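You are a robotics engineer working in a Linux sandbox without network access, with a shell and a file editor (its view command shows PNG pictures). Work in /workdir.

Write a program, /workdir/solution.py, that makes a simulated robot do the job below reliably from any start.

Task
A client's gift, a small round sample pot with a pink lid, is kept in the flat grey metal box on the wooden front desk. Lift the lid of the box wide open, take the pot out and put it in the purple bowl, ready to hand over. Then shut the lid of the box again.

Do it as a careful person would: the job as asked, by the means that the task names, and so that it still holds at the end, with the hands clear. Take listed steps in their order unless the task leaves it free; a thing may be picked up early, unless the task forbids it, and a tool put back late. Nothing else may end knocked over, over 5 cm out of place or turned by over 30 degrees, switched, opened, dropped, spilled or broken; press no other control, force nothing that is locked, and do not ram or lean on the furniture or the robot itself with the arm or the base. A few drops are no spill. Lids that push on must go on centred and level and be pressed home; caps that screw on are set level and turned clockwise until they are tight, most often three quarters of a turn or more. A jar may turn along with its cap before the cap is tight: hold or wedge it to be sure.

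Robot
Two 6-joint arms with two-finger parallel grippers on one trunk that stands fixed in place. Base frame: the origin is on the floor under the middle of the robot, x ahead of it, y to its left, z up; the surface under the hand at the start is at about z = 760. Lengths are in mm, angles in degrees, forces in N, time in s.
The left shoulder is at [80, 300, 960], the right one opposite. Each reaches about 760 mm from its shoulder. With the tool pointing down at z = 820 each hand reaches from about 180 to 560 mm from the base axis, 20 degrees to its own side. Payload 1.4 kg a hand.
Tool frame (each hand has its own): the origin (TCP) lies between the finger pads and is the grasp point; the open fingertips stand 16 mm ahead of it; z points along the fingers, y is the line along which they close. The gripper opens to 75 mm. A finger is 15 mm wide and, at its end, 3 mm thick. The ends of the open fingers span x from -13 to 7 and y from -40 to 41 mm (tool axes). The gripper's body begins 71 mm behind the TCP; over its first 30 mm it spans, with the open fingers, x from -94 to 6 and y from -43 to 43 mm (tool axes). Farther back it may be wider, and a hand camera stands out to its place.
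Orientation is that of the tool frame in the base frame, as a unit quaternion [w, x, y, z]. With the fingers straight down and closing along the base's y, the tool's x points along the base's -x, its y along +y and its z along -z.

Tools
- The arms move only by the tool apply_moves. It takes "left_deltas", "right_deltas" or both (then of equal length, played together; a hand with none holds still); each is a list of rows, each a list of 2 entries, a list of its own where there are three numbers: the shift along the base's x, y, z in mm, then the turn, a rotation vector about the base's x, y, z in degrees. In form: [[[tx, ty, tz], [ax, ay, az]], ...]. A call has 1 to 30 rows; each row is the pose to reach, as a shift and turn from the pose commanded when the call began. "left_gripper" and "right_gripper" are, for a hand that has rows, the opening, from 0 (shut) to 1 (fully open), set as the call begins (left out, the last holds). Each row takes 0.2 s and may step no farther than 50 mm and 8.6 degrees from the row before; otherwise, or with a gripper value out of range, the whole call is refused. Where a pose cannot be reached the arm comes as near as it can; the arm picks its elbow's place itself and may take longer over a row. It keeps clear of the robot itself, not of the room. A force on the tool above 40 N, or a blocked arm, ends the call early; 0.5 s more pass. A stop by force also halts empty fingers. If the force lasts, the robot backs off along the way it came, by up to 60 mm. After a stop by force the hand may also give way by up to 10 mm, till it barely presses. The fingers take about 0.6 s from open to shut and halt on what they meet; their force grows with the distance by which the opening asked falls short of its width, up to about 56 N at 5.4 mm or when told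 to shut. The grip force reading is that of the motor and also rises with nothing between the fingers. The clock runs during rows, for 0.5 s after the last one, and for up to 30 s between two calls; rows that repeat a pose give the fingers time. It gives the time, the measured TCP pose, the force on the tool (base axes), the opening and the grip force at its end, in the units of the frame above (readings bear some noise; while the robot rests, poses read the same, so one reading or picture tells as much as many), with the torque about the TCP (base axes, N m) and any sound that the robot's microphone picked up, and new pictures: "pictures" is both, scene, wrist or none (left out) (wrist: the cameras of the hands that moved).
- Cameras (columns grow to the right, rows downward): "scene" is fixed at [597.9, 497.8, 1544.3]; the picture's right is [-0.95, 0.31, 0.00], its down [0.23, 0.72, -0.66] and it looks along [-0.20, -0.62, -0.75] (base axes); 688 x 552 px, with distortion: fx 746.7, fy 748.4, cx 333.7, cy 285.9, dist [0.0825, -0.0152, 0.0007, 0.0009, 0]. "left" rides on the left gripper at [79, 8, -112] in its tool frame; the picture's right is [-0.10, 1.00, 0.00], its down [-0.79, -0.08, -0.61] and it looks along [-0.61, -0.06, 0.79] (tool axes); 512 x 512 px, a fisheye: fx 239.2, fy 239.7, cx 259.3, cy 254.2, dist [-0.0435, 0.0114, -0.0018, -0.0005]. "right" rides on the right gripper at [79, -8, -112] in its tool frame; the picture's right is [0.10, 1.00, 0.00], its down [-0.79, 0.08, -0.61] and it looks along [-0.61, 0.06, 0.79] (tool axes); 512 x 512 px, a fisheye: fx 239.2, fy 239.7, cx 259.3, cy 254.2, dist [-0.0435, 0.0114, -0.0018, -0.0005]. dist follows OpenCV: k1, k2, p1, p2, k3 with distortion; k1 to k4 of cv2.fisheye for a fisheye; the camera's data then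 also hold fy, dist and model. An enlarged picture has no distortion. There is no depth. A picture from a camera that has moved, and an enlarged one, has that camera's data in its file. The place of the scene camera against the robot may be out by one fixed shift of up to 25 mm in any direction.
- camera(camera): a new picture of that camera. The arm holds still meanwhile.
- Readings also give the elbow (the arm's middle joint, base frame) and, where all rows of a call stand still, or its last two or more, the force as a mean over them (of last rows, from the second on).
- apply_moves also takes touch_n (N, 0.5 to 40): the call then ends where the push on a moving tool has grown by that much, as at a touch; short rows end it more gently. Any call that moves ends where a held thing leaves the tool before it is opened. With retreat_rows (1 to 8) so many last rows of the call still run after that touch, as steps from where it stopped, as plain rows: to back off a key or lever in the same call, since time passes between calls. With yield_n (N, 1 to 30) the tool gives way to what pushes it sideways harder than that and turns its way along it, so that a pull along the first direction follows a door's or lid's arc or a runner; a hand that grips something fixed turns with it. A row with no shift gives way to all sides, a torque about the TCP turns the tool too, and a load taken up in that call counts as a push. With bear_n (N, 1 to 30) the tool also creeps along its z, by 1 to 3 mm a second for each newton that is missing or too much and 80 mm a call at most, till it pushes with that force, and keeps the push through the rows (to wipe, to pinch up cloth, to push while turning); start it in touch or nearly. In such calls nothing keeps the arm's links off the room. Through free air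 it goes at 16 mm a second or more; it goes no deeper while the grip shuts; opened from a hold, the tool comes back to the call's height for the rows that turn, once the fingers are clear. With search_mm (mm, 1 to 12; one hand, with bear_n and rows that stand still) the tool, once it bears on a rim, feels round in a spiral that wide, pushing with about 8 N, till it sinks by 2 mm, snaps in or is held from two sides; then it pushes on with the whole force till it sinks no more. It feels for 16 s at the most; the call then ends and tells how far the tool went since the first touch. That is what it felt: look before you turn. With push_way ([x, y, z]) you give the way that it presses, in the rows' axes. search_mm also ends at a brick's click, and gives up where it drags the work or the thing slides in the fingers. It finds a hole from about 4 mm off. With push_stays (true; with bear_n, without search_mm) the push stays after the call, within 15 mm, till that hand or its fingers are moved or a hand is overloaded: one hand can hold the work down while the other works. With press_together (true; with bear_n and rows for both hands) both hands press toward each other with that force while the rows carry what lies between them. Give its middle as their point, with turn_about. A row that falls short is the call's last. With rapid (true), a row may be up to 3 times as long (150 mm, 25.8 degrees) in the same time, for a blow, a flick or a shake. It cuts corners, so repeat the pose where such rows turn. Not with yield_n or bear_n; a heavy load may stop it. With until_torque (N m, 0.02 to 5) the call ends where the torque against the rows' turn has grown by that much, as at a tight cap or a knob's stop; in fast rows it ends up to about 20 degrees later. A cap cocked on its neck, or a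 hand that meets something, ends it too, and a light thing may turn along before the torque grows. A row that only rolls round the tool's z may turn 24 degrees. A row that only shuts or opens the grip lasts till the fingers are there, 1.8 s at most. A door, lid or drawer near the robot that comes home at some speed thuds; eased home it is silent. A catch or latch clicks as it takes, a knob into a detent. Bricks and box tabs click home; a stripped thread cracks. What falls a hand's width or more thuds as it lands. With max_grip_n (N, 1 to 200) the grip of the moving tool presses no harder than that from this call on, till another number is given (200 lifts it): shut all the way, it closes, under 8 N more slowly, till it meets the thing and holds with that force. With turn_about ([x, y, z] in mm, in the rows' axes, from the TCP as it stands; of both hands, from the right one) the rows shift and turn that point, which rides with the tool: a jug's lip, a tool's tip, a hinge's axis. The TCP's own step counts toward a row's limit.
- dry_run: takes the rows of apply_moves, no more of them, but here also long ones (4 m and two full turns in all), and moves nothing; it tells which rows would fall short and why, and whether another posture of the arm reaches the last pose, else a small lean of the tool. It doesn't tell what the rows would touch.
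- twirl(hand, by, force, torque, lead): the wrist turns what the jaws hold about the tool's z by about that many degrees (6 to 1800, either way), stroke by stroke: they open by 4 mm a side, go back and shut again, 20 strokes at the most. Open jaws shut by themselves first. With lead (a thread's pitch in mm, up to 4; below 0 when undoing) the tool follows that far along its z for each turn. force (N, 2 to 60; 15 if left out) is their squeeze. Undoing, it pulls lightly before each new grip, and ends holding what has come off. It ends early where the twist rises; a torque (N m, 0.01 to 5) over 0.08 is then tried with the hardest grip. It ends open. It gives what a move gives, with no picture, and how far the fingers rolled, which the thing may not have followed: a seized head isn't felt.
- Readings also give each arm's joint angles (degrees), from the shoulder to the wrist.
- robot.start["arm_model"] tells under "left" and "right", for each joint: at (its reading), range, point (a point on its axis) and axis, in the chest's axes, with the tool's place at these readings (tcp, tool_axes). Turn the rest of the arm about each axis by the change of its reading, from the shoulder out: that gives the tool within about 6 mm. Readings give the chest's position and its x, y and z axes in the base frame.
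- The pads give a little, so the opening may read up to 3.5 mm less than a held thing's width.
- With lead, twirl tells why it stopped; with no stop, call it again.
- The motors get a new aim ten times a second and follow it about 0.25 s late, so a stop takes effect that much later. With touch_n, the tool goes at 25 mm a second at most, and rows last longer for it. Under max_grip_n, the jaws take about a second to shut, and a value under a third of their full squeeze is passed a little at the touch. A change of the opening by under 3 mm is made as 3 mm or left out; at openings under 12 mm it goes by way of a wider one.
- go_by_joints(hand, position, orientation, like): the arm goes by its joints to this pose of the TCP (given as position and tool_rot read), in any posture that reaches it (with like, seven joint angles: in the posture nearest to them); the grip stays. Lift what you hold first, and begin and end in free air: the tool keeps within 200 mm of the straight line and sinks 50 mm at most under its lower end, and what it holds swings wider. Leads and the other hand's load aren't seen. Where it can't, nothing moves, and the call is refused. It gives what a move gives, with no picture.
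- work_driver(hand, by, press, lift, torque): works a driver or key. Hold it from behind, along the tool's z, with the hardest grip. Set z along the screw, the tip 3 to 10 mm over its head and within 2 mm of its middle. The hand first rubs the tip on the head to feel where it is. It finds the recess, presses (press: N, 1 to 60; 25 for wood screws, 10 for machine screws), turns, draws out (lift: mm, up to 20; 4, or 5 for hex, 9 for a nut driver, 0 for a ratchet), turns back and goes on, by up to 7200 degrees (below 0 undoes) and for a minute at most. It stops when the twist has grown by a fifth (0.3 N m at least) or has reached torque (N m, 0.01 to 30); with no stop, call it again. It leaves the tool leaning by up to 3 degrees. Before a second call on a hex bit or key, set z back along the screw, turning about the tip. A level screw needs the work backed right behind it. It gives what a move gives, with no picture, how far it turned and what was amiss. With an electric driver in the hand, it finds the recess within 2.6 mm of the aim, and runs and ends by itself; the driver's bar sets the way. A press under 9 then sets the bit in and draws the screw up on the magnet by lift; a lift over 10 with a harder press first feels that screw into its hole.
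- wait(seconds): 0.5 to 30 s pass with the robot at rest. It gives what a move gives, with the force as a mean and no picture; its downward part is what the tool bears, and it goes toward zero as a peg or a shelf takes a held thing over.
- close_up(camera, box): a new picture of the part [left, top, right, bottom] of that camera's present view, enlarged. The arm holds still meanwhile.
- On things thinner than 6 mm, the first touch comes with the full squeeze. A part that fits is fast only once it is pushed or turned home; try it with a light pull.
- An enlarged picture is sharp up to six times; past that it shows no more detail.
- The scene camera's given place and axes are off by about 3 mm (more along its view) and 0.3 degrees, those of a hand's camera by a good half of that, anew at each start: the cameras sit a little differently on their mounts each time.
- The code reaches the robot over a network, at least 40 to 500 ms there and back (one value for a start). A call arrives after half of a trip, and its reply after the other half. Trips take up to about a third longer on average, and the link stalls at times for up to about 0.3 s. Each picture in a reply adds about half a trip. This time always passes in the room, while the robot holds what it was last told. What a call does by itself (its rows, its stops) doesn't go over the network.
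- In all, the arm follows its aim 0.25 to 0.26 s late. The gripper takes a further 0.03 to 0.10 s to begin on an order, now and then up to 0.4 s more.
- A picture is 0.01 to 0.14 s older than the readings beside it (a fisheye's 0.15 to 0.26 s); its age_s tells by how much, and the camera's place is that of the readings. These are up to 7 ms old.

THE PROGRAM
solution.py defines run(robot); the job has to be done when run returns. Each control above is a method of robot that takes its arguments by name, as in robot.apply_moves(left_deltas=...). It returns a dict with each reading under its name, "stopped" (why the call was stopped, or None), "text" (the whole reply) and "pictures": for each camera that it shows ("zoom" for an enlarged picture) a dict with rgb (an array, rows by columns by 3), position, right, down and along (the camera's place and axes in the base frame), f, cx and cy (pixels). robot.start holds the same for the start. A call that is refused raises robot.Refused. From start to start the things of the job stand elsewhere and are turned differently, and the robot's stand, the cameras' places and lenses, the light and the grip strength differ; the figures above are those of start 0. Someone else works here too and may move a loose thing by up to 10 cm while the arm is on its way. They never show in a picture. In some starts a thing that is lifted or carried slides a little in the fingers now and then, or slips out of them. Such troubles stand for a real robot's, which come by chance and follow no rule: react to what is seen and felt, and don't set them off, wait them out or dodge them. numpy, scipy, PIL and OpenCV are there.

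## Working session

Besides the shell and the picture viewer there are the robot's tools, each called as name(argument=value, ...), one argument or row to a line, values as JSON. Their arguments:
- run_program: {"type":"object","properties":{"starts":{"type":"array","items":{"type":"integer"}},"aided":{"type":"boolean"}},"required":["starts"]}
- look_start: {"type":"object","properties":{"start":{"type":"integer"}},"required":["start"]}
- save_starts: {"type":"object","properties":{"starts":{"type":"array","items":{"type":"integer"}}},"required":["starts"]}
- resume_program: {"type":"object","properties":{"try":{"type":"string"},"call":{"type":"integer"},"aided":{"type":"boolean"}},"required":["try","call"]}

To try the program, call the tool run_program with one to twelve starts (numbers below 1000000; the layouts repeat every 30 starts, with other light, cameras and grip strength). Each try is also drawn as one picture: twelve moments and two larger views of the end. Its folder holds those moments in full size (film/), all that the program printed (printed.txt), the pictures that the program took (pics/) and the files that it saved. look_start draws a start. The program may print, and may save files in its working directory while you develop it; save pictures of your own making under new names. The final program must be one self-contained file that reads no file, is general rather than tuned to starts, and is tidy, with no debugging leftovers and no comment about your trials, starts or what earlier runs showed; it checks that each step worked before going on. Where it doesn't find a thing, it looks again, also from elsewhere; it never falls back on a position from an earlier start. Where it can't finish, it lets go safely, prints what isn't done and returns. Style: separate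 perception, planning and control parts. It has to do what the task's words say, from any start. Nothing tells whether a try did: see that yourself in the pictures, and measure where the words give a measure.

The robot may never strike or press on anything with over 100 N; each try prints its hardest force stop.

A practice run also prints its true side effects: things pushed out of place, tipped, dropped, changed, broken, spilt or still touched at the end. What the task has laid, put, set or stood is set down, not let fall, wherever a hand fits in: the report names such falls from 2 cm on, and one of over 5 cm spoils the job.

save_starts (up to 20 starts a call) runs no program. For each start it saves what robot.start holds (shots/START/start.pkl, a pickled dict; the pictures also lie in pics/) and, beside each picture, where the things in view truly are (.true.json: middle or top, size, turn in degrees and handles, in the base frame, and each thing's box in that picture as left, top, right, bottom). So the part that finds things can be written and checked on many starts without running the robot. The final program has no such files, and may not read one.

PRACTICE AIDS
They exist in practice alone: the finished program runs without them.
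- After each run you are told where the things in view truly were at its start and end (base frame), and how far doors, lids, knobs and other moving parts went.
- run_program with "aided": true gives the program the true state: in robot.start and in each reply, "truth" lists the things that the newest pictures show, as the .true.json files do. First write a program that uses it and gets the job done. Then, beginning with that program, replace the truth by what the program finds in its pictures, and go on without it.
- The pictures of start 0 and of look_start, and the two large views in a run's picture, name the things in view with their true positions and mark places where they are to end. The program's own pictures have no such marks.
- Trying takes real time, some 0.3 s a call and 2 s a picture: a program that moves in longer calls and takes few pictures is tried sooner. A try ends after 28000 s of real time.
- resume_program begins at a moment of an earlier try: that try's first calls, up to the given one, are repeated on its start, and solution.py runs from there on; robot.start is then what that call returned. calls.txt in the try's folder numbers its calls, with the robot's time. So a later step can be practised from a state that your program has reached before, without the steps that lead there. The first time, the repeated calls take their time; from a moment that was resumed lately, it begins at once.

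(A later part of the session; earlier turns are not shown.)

```bash
cd /workdir && sed -n 420,860p solution.py
```

```text
    return found.step[:3] if found.share > 0.8 and np.linalg.norm(found.step[:3]) < 7 else np.zeros(3)


def spots(view, camera, feature, corners, height, radius, count):
    """Round patches of about this radius on a level plane in which `feature` stands out, best first."""
    pitch = radius / 8.0
    xs, ys = (np.arange(low, high, pitch) for low, high in np.sort(corners, axis=0).T[:2])
    grid = np.stack(np.meshgrid(xs, ys, [height], indexing="ij"), axis=-1)[:, :, 0]
    uv = view.project(camera.inverse()(grid))
    plan = sample(feature, uv)
    middle, edge = cv2.GaussianBlur(plan, (0, 0), 3.0), cv2.GaussianBlur(plan, (0, 0), 1.5)
    around = [shift_image(edge, offset, order=1, mode="nearest") for offset in circle([0, 0], [1, 0], [0, 1], 12, 10)]
    standing = (middle - np.sort(around, axis=0)[-3]) * view.shows(uv)
    peaks = np.argwhere((standing == cv2.dilate(standing, np.ones((13, 13), np.uint8))) & (standing > 0.04))
    return [grid[i, j] for i, j in sorted(peaks, key=lambda at: -standing[tuple(at)])[:count]]


# ----------------------------------------------------------------------------
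# Perception: the box
# ----------------------------------------------------------------------------
# Box frame: origin on the desk under the middle, x from the lock toward the hinge, z up.

BOX_DEPTH, BOX_WIDTH, BOX_CORNER = 83.4, 125.0, 7.3      # half sizes at the seam; corner radius
SEAM_Z, LID_TOP = 53.3, 82.0
HINGE = np.array([85.0, 0.0, 54.0])
WIDE_OPEN = 105.0
LOCK, LOCK_RADIUS = np.array([-83.8, 0.0, 29.8]), 11.0
HANDLE = np.array([[0, -54, 82.5], [0, -46, 84.8], [0, 46, 84.8], [0, 54, 82.5]], float)


def ring(height, inset):
    """A closed, rounded rectangle round the box, anticlockwise from above."""
    points = []
    for quarter, (sx, sy) in enumerate(((1, 1), (-1, 1), (-1, -1), (1, -1))):
        a = (quarter + np.linspace(0, 1, 4)) * np.pi / 2
        points.append(np.c_[sx * (BOX_DEPTH - inset - BOX_CORNER) + BOX_CORNER * np.cos(a),
                            sy * (BOX_WIDTH - inset - BOX_CORNER) + BOX_CORNER * np.sin(a),
                            np.full(4, height)])
    points = np.vstack(points)
    return np.vstack([points, points[:1]])


SEAM, RIM, LID_RIM, SHOULDER = ring(SEAM_Z, 0.0), ring(52.6, 1.0), ring(54.0, 0.4), ring(74.7, 0.9)
BODY = np.vstack([ring(0.5, 7.5), ring(52.6, 0.0)])
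LID = np.vstack([LID_RIM, SHOULDER, ring(79.2, 7.5), ring(LID_TOP, 13.0)])


def lid_pose(angle):
    """Takes points of the shut lid to where they are when it is open by `angle`."""
    R = turn([0, angle, 0])
    return Pose(HINGE - R @ HINGE, R)


def near_side(line, eye, spacing):
    """Points and tangents of a ring, and which of them lie on walls that face the eye."""
    points, tangents = resample(line, spacing)
    return points, tangents, np.sum(np.cross(tangents, [0, 0, 1]) * unit(eye - points), axis=1) > 0.2


def add_lock(edges, eye):
    if unit(eye - LOCK)[0] < -0.35:
        rim = circle(LOCK, [0, 1, 0], [0, 0, 1], LOCK_RADIUS, 24)
        points, tangents = resample(np.vstack([rim, rim[:1]]), 2.5)
        edges.add(points, tangents, STEP, points[:, 2] < LOCK[2] + 3)
        edges.add(*resample([LOCK - [0.5, 0, 3.5], LOCK - [0.5, 0, -3.5]], 1.5), DARK_LINE)


def shut_box(eye, coarseness):
    edges, spacing = Edges(), 5.0 * coarseness
    add_lock(edges, eye)
    edges.add(*outline(np.vstack([BODY, LID]), eye, spacing), GREY_INSIDE)
    for line, kind, step in ((SEAM, DARK_LINE, spacing / 2), (SHOULDER, STEP, spacing)):
        points, tangents, near = near_side(line, eye, step)
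        edges.add(points, tangents, kind, near)
    if eye[2] > 100:
        edges.add(*resample(HANDLE, spacing), DARK_LINE)
    return edges


def open_box(angle, body=True):
    """The shape of the box with its lid open by `angle`, or of that lid alone."""
    swing = lid_pose(angle)
    lid = swing(LID)

    def shape(eye, coarseness):
        edges, spacing = Edges(), 5.0 * coarseness
        if body:
            add_lock(edges, eye)
            points, tangents = outline(BODY, eye, spacing)
            edges.add(points, tangents, GREY_INSIDE, ~in_line_with(lid, eye, points, 9.0))
            points, tangents, near = near_side(RIM, eye, spacing / 2)
            edges.add(points, tangents, LIGHT_LINE, near & ~in_line_with(lid, eye, points))
        points, tangents = outline(lid, eye, spacing)
        edges.add(points, tangents, GREY_INSIDE, ~in_line_with(BODY, eye, points, 9.0))
        lid_eye = swing.inverse()(eye)
        for line, shows in ((LID_RIM, lid_eye[2] < SEAM_Z), (SHOULDER, lid_eye[2] > 85)):
            points, tangents, near = near_side(line, lid_eye, spacing)
            points = swing(points)
            edges.add(points, tangents @ swing.R.T, STEP, near & shows & ~in_line_with(BODY, eye, points))
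        return edges

    return shape


def box_shape(angle):
    return open_box(angle) if angle > 0 else shut_box


def lid_angle(view, camera, low, high):
    """The angle in a range at which the lid's edges fit the picture best."""
    angles = np.arange(low, high + 0.1, 1.0)
    scores = [open_box(angle, body=False)(camera.p, 1.0).scores(view, [camera], 2)[0] for angle in angles]
    return angles[np.argmax(scores)]


def level_pose(pose):
    """The nearest pose that stands flat on the desk."""
    return Pose([pose.p[0], pose.p[1], DESK_Z], turn([0, 0, rotvec_of(pose.R)[2]]))


def search_desk(view, camera, angle):
    """Looks for the box all over the desk in front of the camera; gives its pose and the match."""
    shape, random, cells = box_shape(angle), np.random.default_rng(0), []
    for x in range(370, 700, 60):
        for y in range(-130, 360, 60):
            cell = Pose([x, y, DESK_Z])
            steps = random.uniform(-1, 1, (400, 6)) * [30, 30, 8, 0, 0, 20]
            edges = shape(cell.inverse()(camera.p), 2.5)
            scores = edges.scores(view, [cell.moved(step).inverse() * camera for step in steps], 6)
            cells.append((scores.max(), cell.moved(steps[np.argmax(scores)])))
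    spread = np.diag(np.array([12, 12, 10, 2.5, 2.5, 5]) ** 2)
    found = [match_thing(view, camera, shape, guess, spread) for _, guess in sorted(cells, key=lambda c: -c[0])[:4]]
    pose, best = max(found, key=lambda f: f[1].merit)
    return level_pose(pose), best


# ----------------------------------------------------------------------------
# Perception: the pot and the bowl
# ----------------------------------------------------------------------------
# Pot frame: origin in the middle, z toward the lid. Bowl frame: origin on the desk under the middle.

POT_RADIUS, POT_HALF_HEIGHT, POT_LID_HEIGHT = 15.0, 9.2, 7.8
BOWL_RADIUS, BOWL_HEIGHT, BOWL_FLOOR = 50.5, 55.5, 3.5


def hoop(height, radius):
    """A closed, level circle, anticlockwise from above."""
    points = circle([0, 0, height], [1, 0, 0], [0, 1, 0], radius, 36)
    return np.vstack([points, points[:1]])


POT_TOP = hoop(POT_HALF_HEIGHT - 0.5, POT_RADIUS - 0.3)
POT_BAND = hoop(POT_HALF_HEIGHT - POT_LID_HEIGHT / 2, POT_RADIUS)
POT_FACE = np.vstack([hoop(POT_HALF_HEIGHT, radius) for radius in (4, 8, 12)])
POT_LID = np.vstack([hoop(POT_HALF_HEIGHT, POT_RADIUS - 1.0), hoop(POT_HALF_HEIGHT - 1.0, POT_RADIUS),
                     hoop(POT_HALF_HEIGHT - POT_LID_HEIGHT, POT_RADIUS)])
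POT_BODY = np.vstack([hoop(POT_HALF_HEIGHT - POT_LID_HEIGHT, POT_RADIUS - 0.5),
                      hoop(-POT_HALF_HEIGHT, POT_RADIUS - 0.5)])
BOWL_PROFILE = ((BOWL_HEIGHT, BOWL_RADIUS), (43.0, 47.0), (30.0, 43.0), (12.0, 34.0), (0.5, 24.0))
BOWL_RIM = hoop(BOWL_HEIGHT, BOWL_RADIUS)
BOWL = np.vstack([hoop(*level) for level in BOWL_PROFILE])


def pot_shape(lid_edge):
    """The shape of the pot against a ground on which its lid's outline is of this kind."""
    def shape(eye, coarseness):
        edges, spacing = Edges(), 1.0 * coarseness
        lid, body = outline(POT_LID, eye, spacing), outline(POT_BODY, eye, 1.5 * spacing)
        if eye[2] > POT_HALF_HEIGHT - POT_LID_HEIGHT:
            edges.add(*lid, lid_edge)
            edges.add(*body, STEP, ~in_line_with(POT_LID * [1.1, 1.1, 1] + [0, 0, -0.5], eye, body[0], 9.0))
            edges.add(*resample(POT_TOP, 1.2 * spacing), STEP)
        else:
            edges.add(*lid, lid_edge, ~in_line_with(POT_BODY * [1.06, 1.06, 1], eye, lid[0]))
            edges.add(*body, STEP)
        return edges

    return shape


def bowl_shape(eye, coarseness):
    edges = Edges()
    edges.add(*outline(BOWL, eye, 3.0 * coarseness), PINK_INSIDE)
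    points, tangents = resample(BOWL_RIM, 5.0 * coarseness)
    edges.add(points, tangents, STEP, in_line_with(BOWL, eye, points + [0, 0, 1], 9.0))
    return edges


def colours(view, camera, points):
    """The tint and the lightness of those points of the room that are in sight."""
    uv = view.project(camera.inverse()(points))
    uv = uv[view.shows(uv)]
    return np.array([sample(view.tint, uv), sample(view.light, uv)]) if len(uv) else np.full((2, 1), np.nan)


def has_pink_lid(view, camera, pot, purple):
    """Tells whether the lid of a supposed pot is of one colour, and stands out as it should from its ground."""
    eye = pot.inverse()(camera.p)
    band = POT_BAND[np.sum(unit(POT_BAND * [1, 1, 0]) * unit(eye - POT_BAND), axis=1) > 0.3]
    lid = colours(view, camera, pot(np.vstack([band, POT_FACE[unit(eye - POT_FACE)[:, 2] > 0.15]])))
    around = colours(view, camera, circle(pot.p, camera.R[:, 0], camera.R[:, 1], 1.8 * POT_RADIUS, 36))
    pinker, lighter = np.median(lid, axis=1) - np.median(around, axis=1)
    even = np.ptp(np.percentile(lid[0], [10, 90])) < 0.16
    return even and pinker * (-1 if purple else 1) + 0.2 * max(lighter, 0) > 0.085


# Where to look for the pot: two corners, the height of its top, how high above the desk its middle may be,
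# and whether the ground is pinker than the pot itself.
Region = namedtuple("Region", "corners height ceiling purple")


def pot_spots(view, camera, region):
    """Places that may be the pot: small, round, pale, and of another colour than the ground."""
    feature = 0.25 * view.light + (0.7 * view.red - view.yellow) * (-1 if region.purple else 1)
    return spots(view, camera, feature, region.corners, DESK_Z + region.height, POT_RADIUS, 6)


def along_sight(camera, point, across, along, tilt):
    """The covariance of a pose, from its spreads across the line of sight, along it, and in tilt."""
    sight = unit(point - camera.p)
    spread = np.diag([across ** 2] * 3 + [tilt ** 2] * 3)
    spread[:3, :3] += (along ** 2 - across ** 2) * np.outer(sight, sight)
    return spread


def fit_pot(view, camera, top, region):
    """The pot in an enlarged picture, with its upper side near `top`, however it lies; or None."""
    shape, spread = pot_shape(STEP if region.purple else PINK_INSIDE), along_sight(camera, top, 4.0, 18.0, 12.0)
    upright = [(np.eye(3), POT_HALF_HEIGHT - 2)]
    tumbled = [(turn([180, 0, 0]), 3.0)] + [(turn([0, 0, a]) @ turn([0, 90, 0]), 3.0) for a in range(0, 360, 45)]
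    found = []
    for ways, tries in ((upright, 3), (tumbled, 1)):
        found += [match_thing(view, camera, shape, Pose(top - drop * UP, R), spread, tries) for R, drop in ways]
        found = [(pot, fit) for pot, fit in found if fit.share > 0.65 and -8 < pot.p[2] - DESK_Z < region.ceiling
                 and has_pink_lid(view, camera, pot, region.purple)]
        if any(fit.share > 0.85 for _, fit in found):
            break
    return best_of(found)


def follow_pot(view, camera, pot, leeway):
    """The pot in an enlarged picture, near a pose at which it was seen before (see `along_sight`); or None."""
    pot, found = match_thing(view, camera, pot_shape(STEP), pot, along_sight(camera, pot.p, **leeway), 4)
    return pot if found.share > 0.65 and has_pink_lid(view, camera, pot, False) else None


def is_purple(view, camera, bowl):
    inside, around = (colours(view, camera, bowl(line))[0] for line in (hoop(BOWL_HEIGHT, 25), hoop(30, 95)))
    return np.median(inside) - np.median(around) > 0.3


def fit_bowl(view, camera):
    """The pose of the bowl in a picture, or None."""
    corners = [[250, -520], [750, 420]]
    spread = np.diag(np.array([10, 10, 7, 1.5, 1.5, 1]) ** 2)
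    feature = np.clip(view.red - view.yellow, -1, 1) + 0.15 * view.light
    found = [match_thing(view, camera, bowl_shape, Pose([x, y, DESK_Z]), spread)
             for x, y, _ in spots(view, camera, feature, corners, DESK_Z + 45, BOWL_RADIUS, 3)]
    return best_of([(bowl, fit) for bowl, fit in found
                    if fit.share > 0.65 and abs(bowl.p[2] - DESK_Z) < 25 and is_purple(view, camera, bowl)])


# ----------------------------------------------------------------------------
# Perception: where the box and the hands truly are
# ----------------------------------------------------------------------------

class Survey:
    """A Kalman filter over the box's pose and the errors of both arms' readings.

    An arm's error is one offset for each joint, and a rest that holds only near the last look."""

    BOX_SPREAD = np.array([25.0, 25.0, 2.0, 0.1, 0.1, 6.0])
    OFFSET_SPREAD = np.array([0.8, 1.2, 1.2, 2.0, 2.0, 2.5])
    REST_SPREAD = np.array([4.0, 4.0, 4.0, 0.9, 0.9, 0.9])
    LOOK_SPREAD = np.array([0.7, 0.7, 0.7, 0.25, 0.25, 0.25])
    REST_RANGE = 350.0
    SLIDE = (30.0, 4.0)

    def __init__(self, chains):
        self.chains = chains
        self.offsets = {hand: slice(6 + 12 * i, 12 + 12 * i) for i, hand in enumerate(chains)}
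        self.rests = {hand: slice(12 + 12 * i, 18 + 12 * i) for i, hand in enumerate(chains)}
        self.last_look = {hand: chain.tool for hand, chain in chains.items()}
        self.begin(Pose())

    def begin(self, box):
        """Starts afresh, with the box somewhere near this pose."""
        arms = np.tile(np.r_[self.OFFSET_SPREAD, self.REST_SPREAD], len(self.chains))
        self.box = box
        self.errors = np.zeros(6 + len(arms))
        self.cov = np.diag(np.r_[self.BOX_SPREAD, arms] ** 2)

    def doubt_box(self, shift, yaw):
        """Allows for the box having slid on the desk."""
        self.cov[:6, :6] += np.diag(np.array([shift, shift, 0, 0, 0, yaw]) ** 2)

    def _kept(self, hand, pose):
        step = self.last_look[hand].step_to(pose) * [1, 1, 1, 3, 3, 3]
        return np.exp(-np.linalg.norm(step) / self.REST_RANGE)

    def tool(self, hand, joints):
        """The best guess of the tool's true pose at these joint readings."""
        pose = self.chains[hand].pose(joints + self.errors[self.offsets[hand]])
        return pose.moved(self._kept(hand, pose) * self.errors[self.rests[hand]])

    def joints(self, hand, pose, near):
        """The joint readings at which the tool truly has this pose, and the miss in mm."""
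        rest = self._kept(hand, pose) * self.errors[self.rests[hand]]
        return self.chains[hand].solve(pose.moved(-rest), near, self.errors[self.offsets[hand]])

    def expect(self, hand, joints, mount):
        """The camera's expected pose in the box frame, and how it changes with the state."""
        rests = self.rests[hand]
        pose, jacobian = self.chains[hand].place(joints + self.errors[self.offsets[hand]])
        kept = self._kept(hand, pose)
        self.last_look[hand] = pose
        self.errors[rests] *= kept
        self.cov[rests] *= kept
        self.cov[:, rests] *= kept
        self.cov[rests, rests] += np.diag((1 - kept ** 2) * self.REST_SPREAD ** 2)
        camera = pose.moved(self.errors[rests]) * mount
        slopes = np.zeros((6, len(self.errors)))
        slopes[:, :6] = -lever(camera.p - self.box.p)
        slopes[:, rests] = lever(camera.p - pose.p)
        slopes[:, self.offsets[hand]] = slopes[:, rests] @ jacobian
        return self.box.inverse() * camera, np.kron(np.eye(2), self.box.R.T) @ slopes

    def spread(self, slopes, shift=0.0, yaw=0.0):
        """The covariance of what `expect` gave, should the box also have slid by `shift` and `yaw`."""
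        slid = slopes[:, :6] * [shift, shift, 0, 0, 0, yaw]
        return slopes @ self.cov @ slopes.T + slid @ slid.T + np.diag(self.LOOK_SPREAD ** 2)

    def learn(self, slopes, step, left_over):
        """Takes in that the camera was `step` from where expected, with covariance `left_over`."""
        spread = self.spread(slopes)
        gain = self.cov @ slopes.T @ np.linalg.inv(spread)
        self.errors += gain @ step
        self.cov -= gain @ (spread - left_over) @ gain.T
        self.box = self.box.moved(self.errors[:6])
        self.errors[:6] = 0

    def sight_box(self, hand, joints, view, angle, unsure=0.0):
        """Learns from a picture of the box whose lid is open by `angle`, give or take `unsure`.

        Gives the lid's angle, or None if the box isn't seen."""
        guess, slopes = self.expect(hand, joints, view.mount)
        if unsure:
            angle = lid_angle(view, guess, max(angle - unsure, 1), angle + unsure)
        shape, spread = box_shape(angle), self.spread(slopes)
        found = match(view, shape, guess.moved, spread)
        if found.share < 0.68 or surprise(found.step, spread) > 3.5:
            slid = match(view, shape, guess.moved, self.spread(slopes, *self.SLIDE), tries=8)
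            found = max(found, slid, key=lambda m: m.merit)
            if found.share < 0.6:
                return None
            if surprise(found.step, spread) > 4.5:
                self.doubt_box(*self.SLIDE)
            found = refine(view, shape, guess.moved, self.spread(slopes), found.step)
        self.learn(slopes, found.step, found.cov)
        return angle


# ----------------------------------------------------------------------------
# Planning: the hands at the lid (poses in the box frame)
# ----------------------------------------------------------------------------

TAB = np.array([-87.5, -10.0, 60.0])        # where the left hand works on the lid's front tab
SEAT = np.array([-60.0, -120.0, 49.5])      # where the right hand bears on the ledge under the lid
PINCH = np.array([0.0, 0.0, 12.5])          # where the pads meet that tab (tool frame)
NAIL = np.array([0.0, 3.0, 16.0])           # the edge of a shut fingertip (tool frame)
LID_FRONT = np.array([[-92, 57], [-92, 64.5], [-83, 53.5], [-80.5, 53.5], [-81, 76.4], [-76, 80], [-70, 82]])
LID_WEIGHT = 3.3                            # borne at the tab


def pinch_pose(angle):
    """The left fingertips above and below the tab of a lid that is open by `angle`."""
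    return tool_pose(lid_pose(angle)(TAB), tool_axes(67, 0, 90), PINCH)


def straddle_pose(angle, depth=22.0, resting_gap=None):
    """The left fingers `depth` over the lid's front wall: centred on it, or with it on the lower finger."""
    pitch = np.interp(angle, [0, 20, 45, 60, 105], [67, 68, 72, 72, 58])
    axes, slant = tool_axes(pitch, 0, 90), np.radians(angle - 90 + pitch)
    across = (LID_FRONT - TAB[[0, 2]]) @ [-np.sin(slant), np.cos(slant)]
    middle = (across.min() + across.max()) / 2 if resting_gap is None else across.min() + resting_gap / 2
    upward = axes[:, 1] * np.sign(axes[2, 1])
    return Pose(lid_pose(angle)(TAB) + middle * upward + (depth - FINGERTIP[2]) * axes[:, 2], axes)


def lid_load(angle):
    """The force that holds the lid at `angle`."""
    return lid_pose(angle).R @ [0, 0, LID_WEIGHT * np.cos(np.radians(angle + 12))]


def side_pose(inward, up):
    """The shut right fingers pointing at the box's right side, their edge so far from its seat."""
    return tool_pose(SEAT + [0, inward, up], tool_axes(42, 90, 90), NAIL)


def press_pose(z):
    """The shut left fingers over the front of the shut lid, their tips at height z."""
    return tool_pose([-62, 0, z], tool_axes(30, 0, 0), FINGERTIP)


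# ----------------------------------------------------------------------------
# Planning: the hand at the pot (poses in the base frame)
# ----------------------------------------------------------------------------

POT_GRASP = np.array([0.0, 0.0, 11.0])      # where the pot's axis passes between the pads (tool frame)
POT = np.vstack([POT_LID, POT_BODY])
REACH_GAP, RELEASE_GAP = 48.0, 43.0
TIP_MARGIN = 10.0                           # of the fingertips over whatever the pot stands on


def in_box(box, point):
    return bool(np.all(np.abs(box.inverse()(point)[:2]) < [BOX_DEPTH, BOX_WIDTH]))


def in_bowl(bowl, point):
    return np.linalg.norm((point - bowl.p)[:2]) < BOWL_RADIUS - 10 and point[2] - bowl.p[2] < BOWL_HEIGHT


def box_points(box, pot):
    """Points on the open box, and on whatever it may hold round the pot."""
    swing = lid_pose(WIDE_OPEN)
    lines = [ring(z, 0.0) for z in (15, 35, SEAM_Z)] + [swing(LID_RIM), swing(SHOULDER)]
    floor = np.mgrid[-80:81:10, -120:121:10, 0:1].reshape(3, -1).T.astype(float)
    walls = np.vstack([resample(line, 4.0)[0] for line in lines] + [swing(floor + [0, 0, LID_TOP])])
    contents = box(floor)
    away = np.linalg.norm(contents[:, :2] - pot.p[:2], axis=1)
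    contents[:, 2] = np.minimum(pot.p[2] + 0.5 * (away - 40), DESK_Z + LID_TOP - 5)
    return np.vstack([box(walls), contents[away > 42]])


def bowl_points(bowl):
    return bowl(np.vstack([resample(hoop(z, radius), 4.0)[0] for z, radius in BOWL_PROFILE]))


class Hand:
    """The room that the hand takes up at one opening."""
```

```bash
cd /workdir && sed -n 860,1230p solution.py
```

```text
    def __init__(self, gap):
        fingers = [(part + [0, gap / 2, 0]) * [1, side, 1] for side in (-1, 1) for part in FINGER_PARTS]
        solids = fingers + [GRIPPER_BODY, CAMERA_BODY, WRIST]
        self.corners = np.vstack(solids)
        self.faces = [ConvexHull(solid).equations for solid in solids]

    def clearance(self, tool, obstacles):
        """About how near the hand comes to the desk and to the points."""
        near = tool.inverse()(obstacles)
        return min(tool(self.corners)[:, 2].min() - DESK_Z + 5,
                   *((near @ faces[:, :3].T + faces[:, 3]).max(axis=1).min() for faces in self.faces))


def over(pose, height):
    """The pose, raised to this height if it is lower."""
    return pose.shifted(max(0.0, height - pose.p[2]) * UP)


def ground_normal(pot):
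    """The upward direction of the surface that the pot stands or lies on."""
    axis = pot.R[:, 2]
    return axis * np.sign(axis[2]) if abs(axis[2]) > 0.7 else unit(UP - axis * axis[2])


def cheapest(choices, hand, obstacles, strain):
    """Of (cost, pose) pairs the pose of least cost, counting tight places and the arm's strain; or None."""
    least, best = np.inf, None
    for cost, pose in sorted(choices, key=lambda choice: choice[0]):
        if cost >= least:
            break
        clearance = hand.clearance(pose, obstacles)
        cost += 3.0 * max(0.0, 10.0 - clearance)
        if clearance > 0 and cost < least:
            cost += strain(pose)
            if cost < least:
                least, best = cost, pose
    return best


def plan_grasp(pot, obstacles, heading, strain):
    """A pose at which the pads close on the round side of the pot, clear of its ground; or None."""
    normal, easy, choices = ground_normal(pot), tool_axes(15, heading), []
    ground = (pot(POT) @ normal).min()
    for closing in circle([0, 0, 0], pot.R[:, 0], pot.R[:, 1], 1.0, 48):
        if abs(closing @ normal) > 0.1:
            continue
        for lean in range(-72, 73, 3):
            along = turn(lean * closing) @ unit(closing * (closing @ normal) - normal)
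            axes = np.array([np.cross(closing, along), closing, along]).T
            twist = np.linalg.norm(rotvec_of(axes @ easy.T))
            if twist < 110:
                pose = tool_pose(pot.p, axes, POT_GRASP)
                lowest = (pose(FINGER_PARTS[0] * [1, 0, 1]) @ normal).min()
                choices.append((0.6 * abs(lean) + 0.4 * twist, pose.shifted((ground + TIP_MARGIN - lowest) * normal)))
    return cheapest(choices, Hand(REACH_GAP), obstacles, strain)


def plan_release(held, spot, obstacles, heading, strain):
    """A pose that sets the pot, which lies at `held` in the tool frame, down on a spot; or None."""
    choices = []
    for pitch in range(-20, 50, 4):
        for swing in range(-45, 46, 15):
            axes = tool_axes(pitch, heading + swing)
            tilt = np.degrees(np.arccos(np.clip((axes @ held.R)[2, 2], -1, 1)))
            drop = (POT @ (axes @ held.R).T)[:, 2].min()
            cost = min(tilt, 40 + abs(tilt - 90), 220 - tilt) + 0.1 * abs(swing)
            choices.append((cost, tool_pose(spot - drop * UP, axes, held.p)))
    return cheapest(choices, Hand(RELEASE_GAP), obstacles, strain)


# ----------------------------------------------------------------------------
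# Control: one arm
# ----------------------------------------------------------------------------

class Arm:
    """Moves one hand to true poses, making up for the give and the friction of its joints."""

    STIFFNESS = np.array([80, 80, 80, 10, 10, 10.0])          # N m for each radian
    FRICTION = np.array([0.15, 0.4, 0.3, 0.3, 0.2, 0.2])      # degrees by which a joint trails
    SHOULDER = np.array([0, 1, 0, 0, 0, 0.0])                 # the joint that lifts the whole arm

    def __init__(self, robot, hand, survey):
        self.robot, self.hand, self.survey = robot, hand, survey
        self.chain = survey.chains[hand]
        self.clicked = False
        self.note(robot.start)
        self.command = self.read
        self.aim = self.joints
        self.trim = np.zeros(6)
        self.mount_error = mount_error(View(robot.start["pictures"][hand], self.read, self.gap))

    def note(self, reply):
        """Takes in the readings of a reply."""
        w, x, y, z = reply[self.hand + "_tool_rot"]
        self.read = Pose(reply[self.hand + "_position"], Rotation.from_quat([x, y, z, w]).as_matrix())
        self.joints, _ = self.chain.solve(self.read, np.array(reply[self.hand + "_joint angles"])[self.chain.used])
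        self.gap = reply[self.hand + "_finger_gap"]
        self.clicked |= "click" in str(reply.get("heard"))
        self.reply = reply

    @property
    def pose(self):
        return self.survey.tool(self.hand, self.joints)

    def heading(self, point):
        """The direction in which the arm points when its hand is over this point."""
        x, y, _ = point - self.chain.points[1]
        return np.degrees(np.arctan2(y, x))

    def strain(self, pose):
        """How ill a pose suits the arm, which moves coarsely with a straight elbow; infinite out of reach."""
        joints, miss = self.survey.joints(self.hand, pose, self.joints)
        if miss > 1.0 or joints[2] < 28 or np.any(joints < self.chain.low + 5) or np.any(joints > self.chain.high - 5):
            return np.inf
        return max(0.0, 44.0 - joints[2])

    def _give(self, joints, force, at):
        """How far the joints yield when the tool pushes with `force` at its point `at`."""
        tool, jacobian = self.chain.place(joints)
        torques = np.degrees(jacobian[:3].T @ force) + jacobian[3:].T @ np.cross(tool.R @ at, force)
        return np.degrees(torques / 1000 / self.STIFFNESS)

    def move(self, poses, force=(0, 0, 0), at=FINGERTIP, free=True, gap=None, pace=35.0, **options):
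        """Goes through the poses, `pace` mm a row, pushing with `force`.

        Gives False if it ended early because the grip gave way."""
        commands, before = [], self.joints
        for pose in poses:
            self.aim, _ = self.survey.joints(self.hand, pose, before)
            extra = self._give(self.aim, np.asarray(force, float), np.asarray(at, float))
            if free:
                extra += self.FRICTION * np.clip((self.aim - before) / 0.2, -1, 1)
            commands.append(self.chain.pose(np.clip(self.aim + self.trim + extra, self.chain.low, self.chain.high)))
            before = self.aim
        if gap is not None:
            options[self.hand + "_gripper"] = float(np.clip(gap / FULL_GAP, 0, 1))
        return self._send(commands, pace, options)

    def _send(self, commands, pace, options):
        rows, last = [], self.command
        for command in commands:
            step = last.step_to(command)
            count = int(max(np.linalg.norm(step[:3]), 5 * np.linalg.norm(step[3:])) / pace) + 1
            rows += [last.moved(step * (i + 1) / count) for i in range(count)]
            last = command
        for first in range(0, len(rows), 30):
            batch = rows[first:first + 30]
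            deltas = [self.command.step_to(row).reshape(2, 3).tolist() for row in batch]
            self.note(self.robot.apply_moves(**{self.hand + "_deltas": deltas}, **options))
            self.command = self.read if self.reply["stopped"] or "out of reach" in self.reply["text"] else batch[-1]
            if self.reply["stopped"]:
                if "held thing" in self.reply["stopped"]:
                    return False
                raise Trouble(self.reply["stopped"])
        return True

    def correct(self, share=0.7):
        """Learns from how far the last move fell short."""
        self.trim = limited(self.trim + share * limited(self.aim - self.joints, 1.5), 3.0)

    def forget(self):
        """Drops what `correct` has learnt, which holds only for one place and load."""
        self.trim = np.zeros(6)

    def settle(self, pose, tolerance, tries=4, **options):
        """Goes to a pose, and closes in till the fingertips are within the tolerance."""
        for _ in range(tries):
            if not self.move([pose], **options):
                return False
            if np.linalg.norm(self.pose(FINGERTIP) - pose(FINGERTIP)) < tolerance:
                return True
            self.correct()
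        return False

    def _nudge(self, step):
        """Moves the command on by a step of the joints."""
        joints, _ = self.chain.solve(self.command, self.joints)
        self._send([self.chain.pose(joints + step)], 8, {})

    def _arc(self, joints):
        """How the fingertips move for one degree of the shoulder."""
        return self.chain.pose(joints + self.SHOULDER)(FINGERTIP) - self.chain.pose(joints)(FINGERTIP)

    def above(self, pose, height):
        """The pose from which the shoulder alone, sinking by `height`, takes the hand to this one."""
        joints, _ = self.survey.joints(self.hand, pose, self.joints)
        return self.survey.tool(self.hand, joints + self.SHOULDER * height / self._arc(joints)[2])

    def line_up(self, pose):
        """Closes in on a nearby pose, till all that is missing lies along the shoulder's arc."""
        aim, _ = self.survey.joints(self.hand, pose, self.joints)
        for _ in range(7):
            miss = pose(FINGERTIP) - self.pose(FINGERTIP)
            if np.linalg.norm(np.cross(miss, unit(self._arc(aim)))) < 1.3 and np.linalg.norm(miss) < 8:
                return
            self._nudge(aim - self.joints)

    def sink(self, pose, normal):
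        """Lowers the hand by the shoulder alone, in steps that never turn back, so that it can't overshoot.

        Stops level with the pose, or where the hand is held up; gives what is then missing."""
        lag = self.command.p - self.read.p
        for _ in range(10):
            height = (self.pose(FINGERTIP) - pose(FINGERTIP)) @ normal
            if height < 0.7 or np.linalg.norm(self.command.p - self.read.p - lag) > 30:
                break
            self._nudge(-self.SHOULDER * max(0.6 * height, min(height, 3.0)) / (self._arc(self.joints) @ normal))
        return pose(FINGERTIP) - self.pose(FINGERTIP)

    def rise(self, height):
        """Lifts the hand by the shoulder alone, so that it doesn't dip first."""
        self._nudge(self.SHOULDER * (height / self._arc(self.joints)[2] - 3 * self.FRICTION))

    def grip(self, gap, **options):
        """Works the fingers with the arm quite still."""
        self._send([self.command] * 6, 35, {self.hand + "_gripper": gap / FULL_GAP, **options})

    def rest(self):
        """The pose at which the hand has come to rest against something, as a base for pushes of known force."""
        self.forget()
        return self.pose

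    def back_off(self, distance, **options):
        """Draws the fingers straight back."""
        self.move([self.pose.shifted(-distance * self.pose.R[:, 2])] * 2, pace=15, **options)

    def look(self):
        """A picture from the hand's camera, once the arm is at rest."""
        self.note(self.robot.wait(seconds=0.5))
        picture = self.robot.camera(camera=self.hand)["pictures"][self.hand]
        return View(picture, self.read, self.gap, self.mount_error)

    def zoom(self, view, point, radius):
        """An enlarged picture of what lies within `radius` of a point; the arm must not have moved since `view`."""
        seen = (self.pose * view.mount).inverse()(point)
        half = max(30.0, view.focal[0] * radius / np.linalg.norm(seen))
        middle = np.clip(view.project(seen), half, np.array(view.light.shape[::-1]) - half)
        box = [int(v) for v in np.r_[middle - half, middle + half]]
        picture = self.robot.close_up(camera=self.hand, box=box)["pictures"]["zoom"]
        return View(picture, self.read, self.gap, self.mount_error, shrink=2)


# ----------------------------------------------------------------------------
# Control: the job
# ----------------------------------------------------------------------------

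PARKED = {"left": Pose([380, 330, 1000], tool_axes(0)), "right": Pose([380, -300, 1000], tool_axes(10, 20))}
OVERVIEWS = (Pose([345, 170, 985], tool_axes(35)), Pose([400, 110, 1040], tool_axes(20)),
             Pose([360, 30, 1020], tool_axes(32, 10)), Pose([360, 280, 1020], tool_axes(32, -15)))
FRONT_VIEW = tool_pose([-160, 60, 200], tool_axes(35))           # these in the box frame
ABOVE_BOX = tool_pose([-80, 120, 260], tool_axes(25))
SIDE_VIEW = tool_pose([-60, -200, 190], tool_axes(25, 25))
INSIDE_VIEWS = ((tool_pose([-10, 20, 170], tool_axes(20)), 50), (tool_pose([20, 0, 170], tool_axes(5)), 20),
                (tool_pose([10, -50, 180], tool_axes(15, -15)), 35))          # with the height to search at
DESK_VIEWS = (tool_pose([-60, -220, 190], tool_axes(15, 20)), tool_pose([-110, -90, 190], tool_axes(15, 40)),
              tool_pose([20, -280, 190], tool_axes(22, 10)), tool_pose([-70, -380, 190], tool_axes(10, 0)))
BOWL_VIEWS = (tool_pose([25, 0, 150], tool_axes(15)), tool_pose([0, 0, 130], tool_axes(22, 20)))  # from the bowl
CARRY_Z, CLEAR_Z = DESK_Z + 110.0, DESK_Z + 150.0
POT_GRIP, LID_GRIP, FULL_GRIP = 15, 10, 200


class Job:
    """The steps of the job; each raises Trouble where a check fails, and may then be begun again."""

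    def __init__(self, robot):
        self.survey = Survey({hand: Chain(robot.start, hand) for hand in PARKED})
        self.left, self.right = (Arm(robot, hand, self.survey) for hand in PARKED)
        self.mishaps = (Trouble, robot.Refused, QhullError, ValueError, cv2.error)
        self.angle = None        # of the lid, if known
        self.bowl = None
        self.held = None         # the pot in the right tool frame, while it is held
        self.origin = None       # the right hand's pose where it last took the pot

    @property
    def box(self):
        return self.survey.box

    # Looking for the box

    def sight(self, arm, unsure=0.0):
        """Looks at the box, to learn where it and the hand truly are."""
        view = arm.look()
        angle = self.survey.sight_box(arm.hand, arm.joints, view, self.angle, unsure)
        if angle is None:
            raise Trouble("the box doesn't show where it was")
        self.angle = angle
        return view

    def close_in(self, arm, pose, tolerance, **options):
        """Goes to a pose in the box frame, till a look from there bears it out."""
        for _ in range(4):
            arm.settle(self.box * pose, tolerance, tries=3, **options)
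            before = self.box.inverse()(arm.pose.p)
            self.sight(arm)
            if np.linalg.norm(self.box.inverse()(arm.pose.p) - before) < 3 * tolerance:
                return
        raise Trouble("the looks at the box don't agree")

    def find_box(self):
        """Finds the box, shut or open: where it was last seen, or else anywhere on the desk."""
        arm = self.left
        if self.angle is not None:
            arm.move([self.box * FRONT_VIEW], gap=FULL_GAP)
            with suppress(Trouble):
                self.sight(arm)
                return
        self.survey.begin(self.box)
        arm.move([PARKED["left"]], gap=FULL_GAP)
        for overview in OVERVIEWS:
            arm.move([overview])
            view = arm.look()
            found = {angle: search_desk(view, arm.pose * view.mount, angle) for angle in (0.0, WIDE_OPEN)}
            self.angle = max(found, key=lambda angle: found[angle][1].merit)
            box, fit = found[self.angle]
            if fit.share > 0.64:
                self.survey.begin(box)
                with suppress(Trouble):
                    self.close_in(arm, FRONT_VIEW, 4)
                    return
        self.angle = None
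        raise Trouble("the box isn't to be seen")

    # Opening the lid

    def open_lid(self):
        """Finds the box, and opens it wide unless it is so already."""
        self.find_box()
        if self.angle == 0:
            seat = self.brace_box()
            self.pinch_tab()
            self.release_catch(seat)
            self.prop_lid()
            self.swing_open()

    def bear_down(self, seat, down):
        """The right fingertip presses into the seam and down on the box; gives the inward force."""
        inward = 3.0 + 0.35 * down
        self.right.move([seat] * 2, force=self.box.R @ [0, inward, -down], at=NAIL, pace=8, free=False)
        return inward

    def brace_box(self):
        """Seats the right fingertip on the ledge under the lid, to hold the light box down; gives its pose."""
        arm = self.right
        arm.move([PARKED["right"], self.box * side_pose(-40, 95)], gap=0, max_grip_n=FULL_GRIP)
        self.close_in(arm, side_pose(-28, 45), 3)
        self.close_in(arm, side_pose(-12, 14), 1.5)
        arm.settle(self.box * side_pose(-3, 8), 1.5)
        arm.move([self.box * side_pose(1, 8)] * 2, force=self.box.R @ [0, 3, 0], at=NAIL, pace=8, free=False)
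        wall = arm.rest()
        for down in (3, 6):
            self.bear_down(wall, down)
        if abs(self.box.inverse()(arm.pose(NAIL))[2] - SEAT[2]) > 6:
            raise Trouble("the fingertip missed the ledge")
        return arm.rest()

    def pinch_tab(self):
        """Takes the tab at the front of the shut lid between the left fingertips."""
        arm, pinch = self.left, pinch_pose(0)
        arm.move([self.box * pinch.shifted([-35, 0, 72])], gap=52, max_grip_n=FULL_GRIP)
        self.close_in(arm, pinch.shifted([-25, 0, -4]), 3)
        self.close_in(arm, pinch.shifted([-12, 0, 0]), 1.5)
        arm.settle(self.box * pinch.shifted([-9, 0, 0]), 1, gap=19)
        for ahead in (-4, 0, 2):
            arm.move([self.box * pinch.shifted([ahead, 0, 0])])
            arm.correct(0.4)
        arm.move([self.box * pinch.shifted([2, 0, 0])] * 3, gap=0)
        if not 5 < arm.gap < 14:
            raise Trouble("the fingers missed the lid's tab")

    def release_catch(self, seat):
```

```bash
cd /workdir && sed -n 1230,1562p solution.py
```

```text
    def release_catch(self, seat):
        """Pulls the tab up, and bears down on the box, harder and harder till the catch lets go."""
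        left, right = self.left, self.right
        pinched = left.rest()
        for pull in range(4, 30, 2):
            inward = self.bear_down(seat, max(6, pull - 2))
            left.move([pinched] * 2, force=self.box.R @ [-0.3 * pull, 3 - inward, pull], at=PINCH, pace=8, free=False)
            right.note(left.reply)
            box_rise = right.pose(NAIL)[2] - seat(NAIL)[2]
            if left.gap < 3 or not -12 < box_rise < 4:
                raise Trouble("a hand lost its hold at the catch")
            if left.pose(PINCH)[2] - pinched(PINCH)[2] > 12:
                return self.bear_down(seat, 5)
        raise Trouble("the catch doesn't let go")

    def prop_lid(self):
        """Lifts the lid a little, and lays it on the right finger, so that the left can take a deeper hold."""
        left, right = self.left, self.right
        for angle in (12, 18, 24):
            left.move([self.box * pinch_pose(angle)], force=self.box.R @ lid_load(angle), pace=12)
            left.correct()
        if left.gap < 3:
            raise Trouble("the tab slipped out of the fingers")
        right.move([self.box * side_pose(*way) for way in ((-2, 3), (-4, 19), (11, 13))], pace=12)
        right.settle(self.box * side_pose(23, 3), 2, tries=3, pace=12)
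        right.move([self.box * side_pose(23, 5)], force=[0, 1, 2.5])
        left.move([left.pose] * 3, gap=40, force=self.box.R @ lid_load(24) / 2)
        right.settle(self.box * side_pose(23, 9), 2, tries=3, force=[0, 2, 3.5])
        left.back_off(25, gap=FULL_GAP)
        right.settle(self.box * side_pose(23, 9), 2, tries=3, force=[0, 2, 3.5])
        self.angle = 22
        self.survey.doubt_box(2, 0.7)
        self.sight(left, unsure=12)
        if self.angle < 14:
            raise Trouble("the lid doesn't lie on the finger")

    def swing(self, angles, resting_gap=None):
        """Takes the lid, which the left hand holds or bears, through these angles."""
        for angle in angles:
            if self.left.move([self.box * straddle_pose(angle, resting_gap=resting_gap)],
                              force=self.box.R @ lid_load(angle), pace=12):
                self.left.correct()
            if self.left.gap < 3:
                raise Trouble("the lid slipped out of the fingers")
            self.angle = angle

    def swing_open(self):
        """Takes the propped lid by its front wall, and swings it back to its stop."""
        left, right = self.left, self.right
        left.settle(self.box * straddle_pose(self.angle, depth=-5), 3, tries=3, pace=10)
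        left.settle(self.box * straddle_pose(self.angle), 2, tries=3, pace=10)
        left.move([self.box * straddle_pose(self.angle + 1)] * 2, gap=38)
        left.move([self.box * straddle_pose(self.angle + 2)] * 6, gap=0, max_grip_n=LID_GRIP,
                  force=self.box.R @ lid_load(self.angle))
        self.swing((32, 40))
        right.move([self.box * side_pose(23, 9), self.box * side_pose(-24, 48), self.box * SIDE_VIEW])
        right.forget()
        self.swing((48, 56, 64, 72, 80, 88, 96, 103))
        left.move([left.pose] * 3, gap=30)
        left.back_off(70)
        left.forget()
        self.angle, left.clicked = WIDE_OPEN, False
        self.survey.doubt_box(3, 1)
        left.move([self.box * ABOVE_BOX, self.box * FRONT_VIEW], gap=FULL_GAP)
        self.sight(left)

    # Looking for the pot and the bowl

    def spot_pot(self, arm, view, region):
        """The pot, if it shows in a region; each likely spot gets a closer look."""
        camera = arm.pose * view.mount
        for top in pot_spots(view, camera, region):
            zoom = arm.zoom(view, top, 45)
            pot = fit_pot(zoom, arm.pose * zoom.mount, top, region)
            if pot is not None:
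                return pot
        return None

    def pot_in_box(self):
        arm, pot = self.left, None
        corners = self.box([[-BOX_DEPTH, -BOX_WIDTH, 0], [BOX_DEPTH, BOX_WIDTH, 0]])
        for vantage, height in INSIDE_VIEWS:
            arm.move([self.box * vantage])
            pot = self.spot_pot(arm, self.sight(arm), Region(corners, height, 95, False))
            if pot is not None:
                break
        arm.move([self.box * ABOVE_BOX, PARKED["left"]])
        return pot

    def pot_on_desk(self):
        arm = self.right
        corners = [[self.box.p[0] - 230, -520, 0], self.box([BOX_DEPTH + 120, BOX_WIDTH, 0])]
        for vantage in DESK_VIEWS:
            arm.move([self.box * vantage])
            pot = self.spot_pot(arm, arm.look(), Region(corners, 18, 32, False))
            if pot is not None:
                return pot
        return None

    def pot_is_in_bowl(self):
        arm = self.right
        for vantage in BOWL_VIEWS:
            arm.move([Pose(self.bowl.p, turn([0, 0, arm.heading(self.bowl.p)])) * vantage], gap=FULL_GAP)
            view = self.find_bowl()
            pot = self.spot_pot(arm, view, Region(self.bowl([[-30, -30, 0], [30, 30, 0]]), 22, 45, True))
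            if pot is not None and in_bowl(self.bowl, pot.p):
                return True
        return False

    def find_bowl(self):
        """Finds the bowl from where the right hand is, or else from elsewhere; gives the picture."""
        arm = self.right
        for vantage in (None,) + DESK_VIEWS:
            if vantage is not None:
                arm.move([self.box * vantage])
            view = arm.look()
            bowl = fit_bowl(view, arm.pose * view.mount)
            if bowl is not None:
                self.bowl = bowl
                return view
        raise Trouble("the bowl isn't to be seen")

    # Moving the pot

    def move_pot(self):
        """Gets the pot into the bowl from wherever it is, and looks whether it is there."""
        if self.held is None:
            if self.origin is not None and self.pot_is_in_bowl():
                return
            self.right.move([PARKED["right"]])
            self.open_lid()
            pot = self.pot_in_box() or self.pot_on_desk()
            if pot is None:
                raise Trouble("the pot isn't to be seen")
            self.pick(pot)
        self.place()
        if not self.pot_is_in_bowl():
            raise Trouble("the pot doesn't show in the bowl")

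    def aim_at(self, pot):
        """The right hand's pose to take the pot."""
        obstacles = np.vstack([box_points(self.box, pot), bowl_points(self.bowl)])
        grasp = plan_grasp(pot, obstacles, self.right.heading(pot.p), self.right.strain)
        if grasp is None:
            raise Trouble("the hand can't get at the pot")
        return grasp

    def follow(self, pot, **leeway):
        """Where the right camera now sees the pot, or None."""
        arm = self.right
        zoom = arm.zoom(arm.look(), pot.p, 45)
        return follow_pot(zoom, arm.pose * zoom.mount, pot, leeway)

    def pick(self, pot):
        """Brings the right hand over the pot, and takes it."""
        arm = self.right
        arm.move([self.box * SIDE_VIEW], gap=REACH_GAP)
        self.sight(arm)
        self.find_bowl()
        hover = self.aim_at(pot)
        hover = hover.shifted(75 * unit(UP - 0.6 * hover.R[:, 2]))
        arm.move([over(hover, CLEAR_Z), hover])
        if in_box(self.box, pot.p):
            self.sight(arm)
        pot = self.follow(pot, across=5.0, along=5.0, tilt=12.0)
        if pot is None:
            raise Trouble("the pot isn't where it was")
        grasp = self.aim_at(pot)
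        arm.move([arm.above(grasp, 40)], pace=12)
        arm.line_up(arm.above(grasp, 28))
        seen = self.follow(pot, across=2.5, along=0.2, tilt=0.1)
        if seen is None:
            raise Trouble("the pot doesn't show under the fingers")
        self.take(seen, grasp.shifted(seen.p - pot.p))

    def take(self, pot, grasp):
        """Lowers the fingers round the pot, without touching what it stands on, and lifts it."""
        arm = self.right
        arm.line_up(arm.above(grasp, 26))
        if np.linalg.norm(arm.sink(grasp, ground_normal(pot))) < 5:
            arm.grip(0, max_grip_n=POT_GRIP)
            if 25 < arm.gap < 35:
                self.held, self.origin = arm.pose.inverse() * pot, arm.pose
                self.held.p[1] = 0
            else:
                arm.grip(REACH_GAP)
        arm.rise(35)
        if self.held is None:
            raise Trouble("the fingers missed the pot")
        self.check_grip()

    def carry(self, pose, pace):
        """Takes the hand with the pot to a pose."""
        for _ in range(3):
            arrived = self.right.move([pose], pace=pace)
            self.check_grip()
            if arrived:
                return

    def check_grip(self):
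        if self.right.gap < 12:
            self.held = None
            raise Trouble("the pot slipped out of the fingers")

    def place(self):
        """Carries the pot over the bowl, till a look from there bears out where that is, and sets it in."""
        arm = self.right
        self.carry(over(arm.pose, CARRY_Z), pace=15)
        for _ in range(5):
            bowl, spot = self.bowl, self.bowl([0, 0, BOWL_FLOOR + 1])
            release = plan_release(self.held, spot, bowl_points(bowl), arm.heading(spot), arm.strain)
            if release is None:
                raise Trouble("the hand can't get into the bowl")
            self.carry(over(release, CARRY_Z), pace=25)
            self.find_bowl()
            if np.linalg.norm(self.bowl.p - bowl.p) < 10:
                return self.set_down(release.shifted(self.bowl.p - bowl.p))
        raise Trouble("the looks at the bowl don't agree")

    def set_down(self, release):
        """Lowers the pot to a pose of the hand, lets go, and lifts the hand away."""
        arm = self.right
        self.carry(over(release, CARRY_Z), pace=25)
        self.carry(arm.above(release, 35), pace=15)
        arm.line_up(arm.above(release, 25))
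        miss = arm.sink(release, UP)
        self.check_grip()
        if np.linalg.norm(miss) > 15:
            arm.rise(30)
            raise Trouble("the pot doesn't get down to its place")
        arm.grip(RELEASE_GAP)
        self.held = None
        arm.rise(25)
        arm.move([over(release, CARRY_Z)], pace=15)

    def put_back(self):
        """Sets a pot that is still in the hand down where it was taken from."""
        if self.held is not None:
            self.carry(over(self.right.pose, CARRY_Z), pace=15)
            self.set_down(self.origin)

    # Shutting the lid

    def shut_lid(self):
        """Shuts the box, looks whether it is shut, and takes the hands clear."""
        arm = self.left
        self.right.move([over(self.right.pose, CLEAR_Z), PARKED["right"]])
        self.find_box()
        if self.angle == WIDE_OPEN:
            self.swing_shut()
            self.lay_lid_down()
        self.press_lid()
        arm.move([self.box * FRONT_VIEW], gap=FULL_GAP)
        self.sight(arm)
        arm.move([PARKED["left"]])

    def swing_shut(self):
        """Takes the open lid by its front wall, and brings it down till it is nearly shut."""
        arm = self.left
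        arm.move([self.box * ABOVE_BOX], gap=36)
        self.close_in(arm, straddle_pose(WIDE_OPEN, depth=-55), 3)
        arm.settle(self.box * straddle_pose(WIDE_OPEN, depth=-15), 2, tries=3)
        arm.settle(self.box * straddle_pose(WIDE_OPEN, depth=20), 2, tries=3, pace=12)
        arm.move([self.box * straddle_pose(WIDE_OPEN, depth=20)] * 6, gap=0, max_grip_n=LID_GRIP)
        self.swing((97, 88, 80, 72, 64, 56))
        arm.move([self.box * straddle_pose(52, resting_gap=40)] * 3, gap=40, force=self.box.R @ lid_load(52))
        self.swing((46, 38, 30, 23, 16, 10), resting_gap=40)

    def lay_lid_down(self):
        """Draws the lower finger out from under the lid's edge, lowering the lid by its tab."""
        arm, load = self.left, self.box.R @ lid_load(4)
        arm.settle(self.box * straddle_pose(4, 14, 40), 1.5, force=load, pace=8)
        arm.settle(self.box * straddle_pose(4, 3, 40), 1.5, tries=3, force=load, pace=5)
        arm.move([self.box * straddle_pose(4, 3, 40).shifted([0, 0, -12])], force=load / 2, pace=4)
        arm.move([self.box * straddle_pose(4, -25, 40).shifted([0, 0, -12])], pace=10)
        self.angle = 0
        self.survey.doubt_box(3, 1)
        self.sight(arm)

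    def press_lid(self):
        """Presses the lid home on its catch."""
        arm = self.left
        arm.move([self.box * pinch_pose(0).shifted([-35, 0, 72]), self.box * press_pose(115)], gap=0,
                 max_grip_n=FULL_GRIP)
        arm.settle(self.box * press_pose(95), 2, tries=3)
        arm.move([self.box * press_pose(LID_TOP + 2)] * 2, force=[0, 0, -3], pace=8, free=False)
        touch = arm.rest()
        for push in (8, 14, 20, 26, 32):
            arm.move([touch] * 2, force=[0, 0, -push], pace=8, free=False)
            if arm.clicked:
                break
        arm.move([touch, self.box * press_pose(130)], pace=15)
        if not arm.clicked:
            raise Trouble("the catch doesn't click")

    # Recovering

    def withdraw(self):
        """Eases off, lets go of anything but the pot, and takes the hands clear."""
        arms = [self.left] + ([self.right] if self.held is None else [])
        for arm in arms:
            with suppress(*self.mishaps):
                arm.move([arm.rest()] * 4, gap=arm.gap + 20 * (arm.gap > 3), free=False)
        for arm in reversed(arms):
            with suppress(*self.mishaps):
                arm.back_off(45)
            with suppress(*self.mishaps):
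                arm.move([over(arm.pose, CLEAR_Z), PARKED[arm.hand]])
        if self.angle != WIDE_OPEN:
            self.angle = None

    def attempt(self, step, tries):
        """Carries out a step, beginning it again after trouble; tells whether it worked."""
        for _ in range(tries):
            try:
                step()
                return True
            except self.mishaps as trouble:
                print(f"Trouble: {trouble}")
                self.withdraw()
        return False


def run(robot):
    job = Job(robot)
    if not job.attempt(job.open_lid, 5):
        print("Not done: the box isn't open, and the pot isn't in the bowl.")
        return
    if not job.attempt(job.move_pot, 6):
        job.attempt(job.put_back, 2)
        print("Not done: the pot isn't in the bowl.")
    if not job.attempt(job.shut_lid, 4):
        print("Not done: the box isn't shut.")
```

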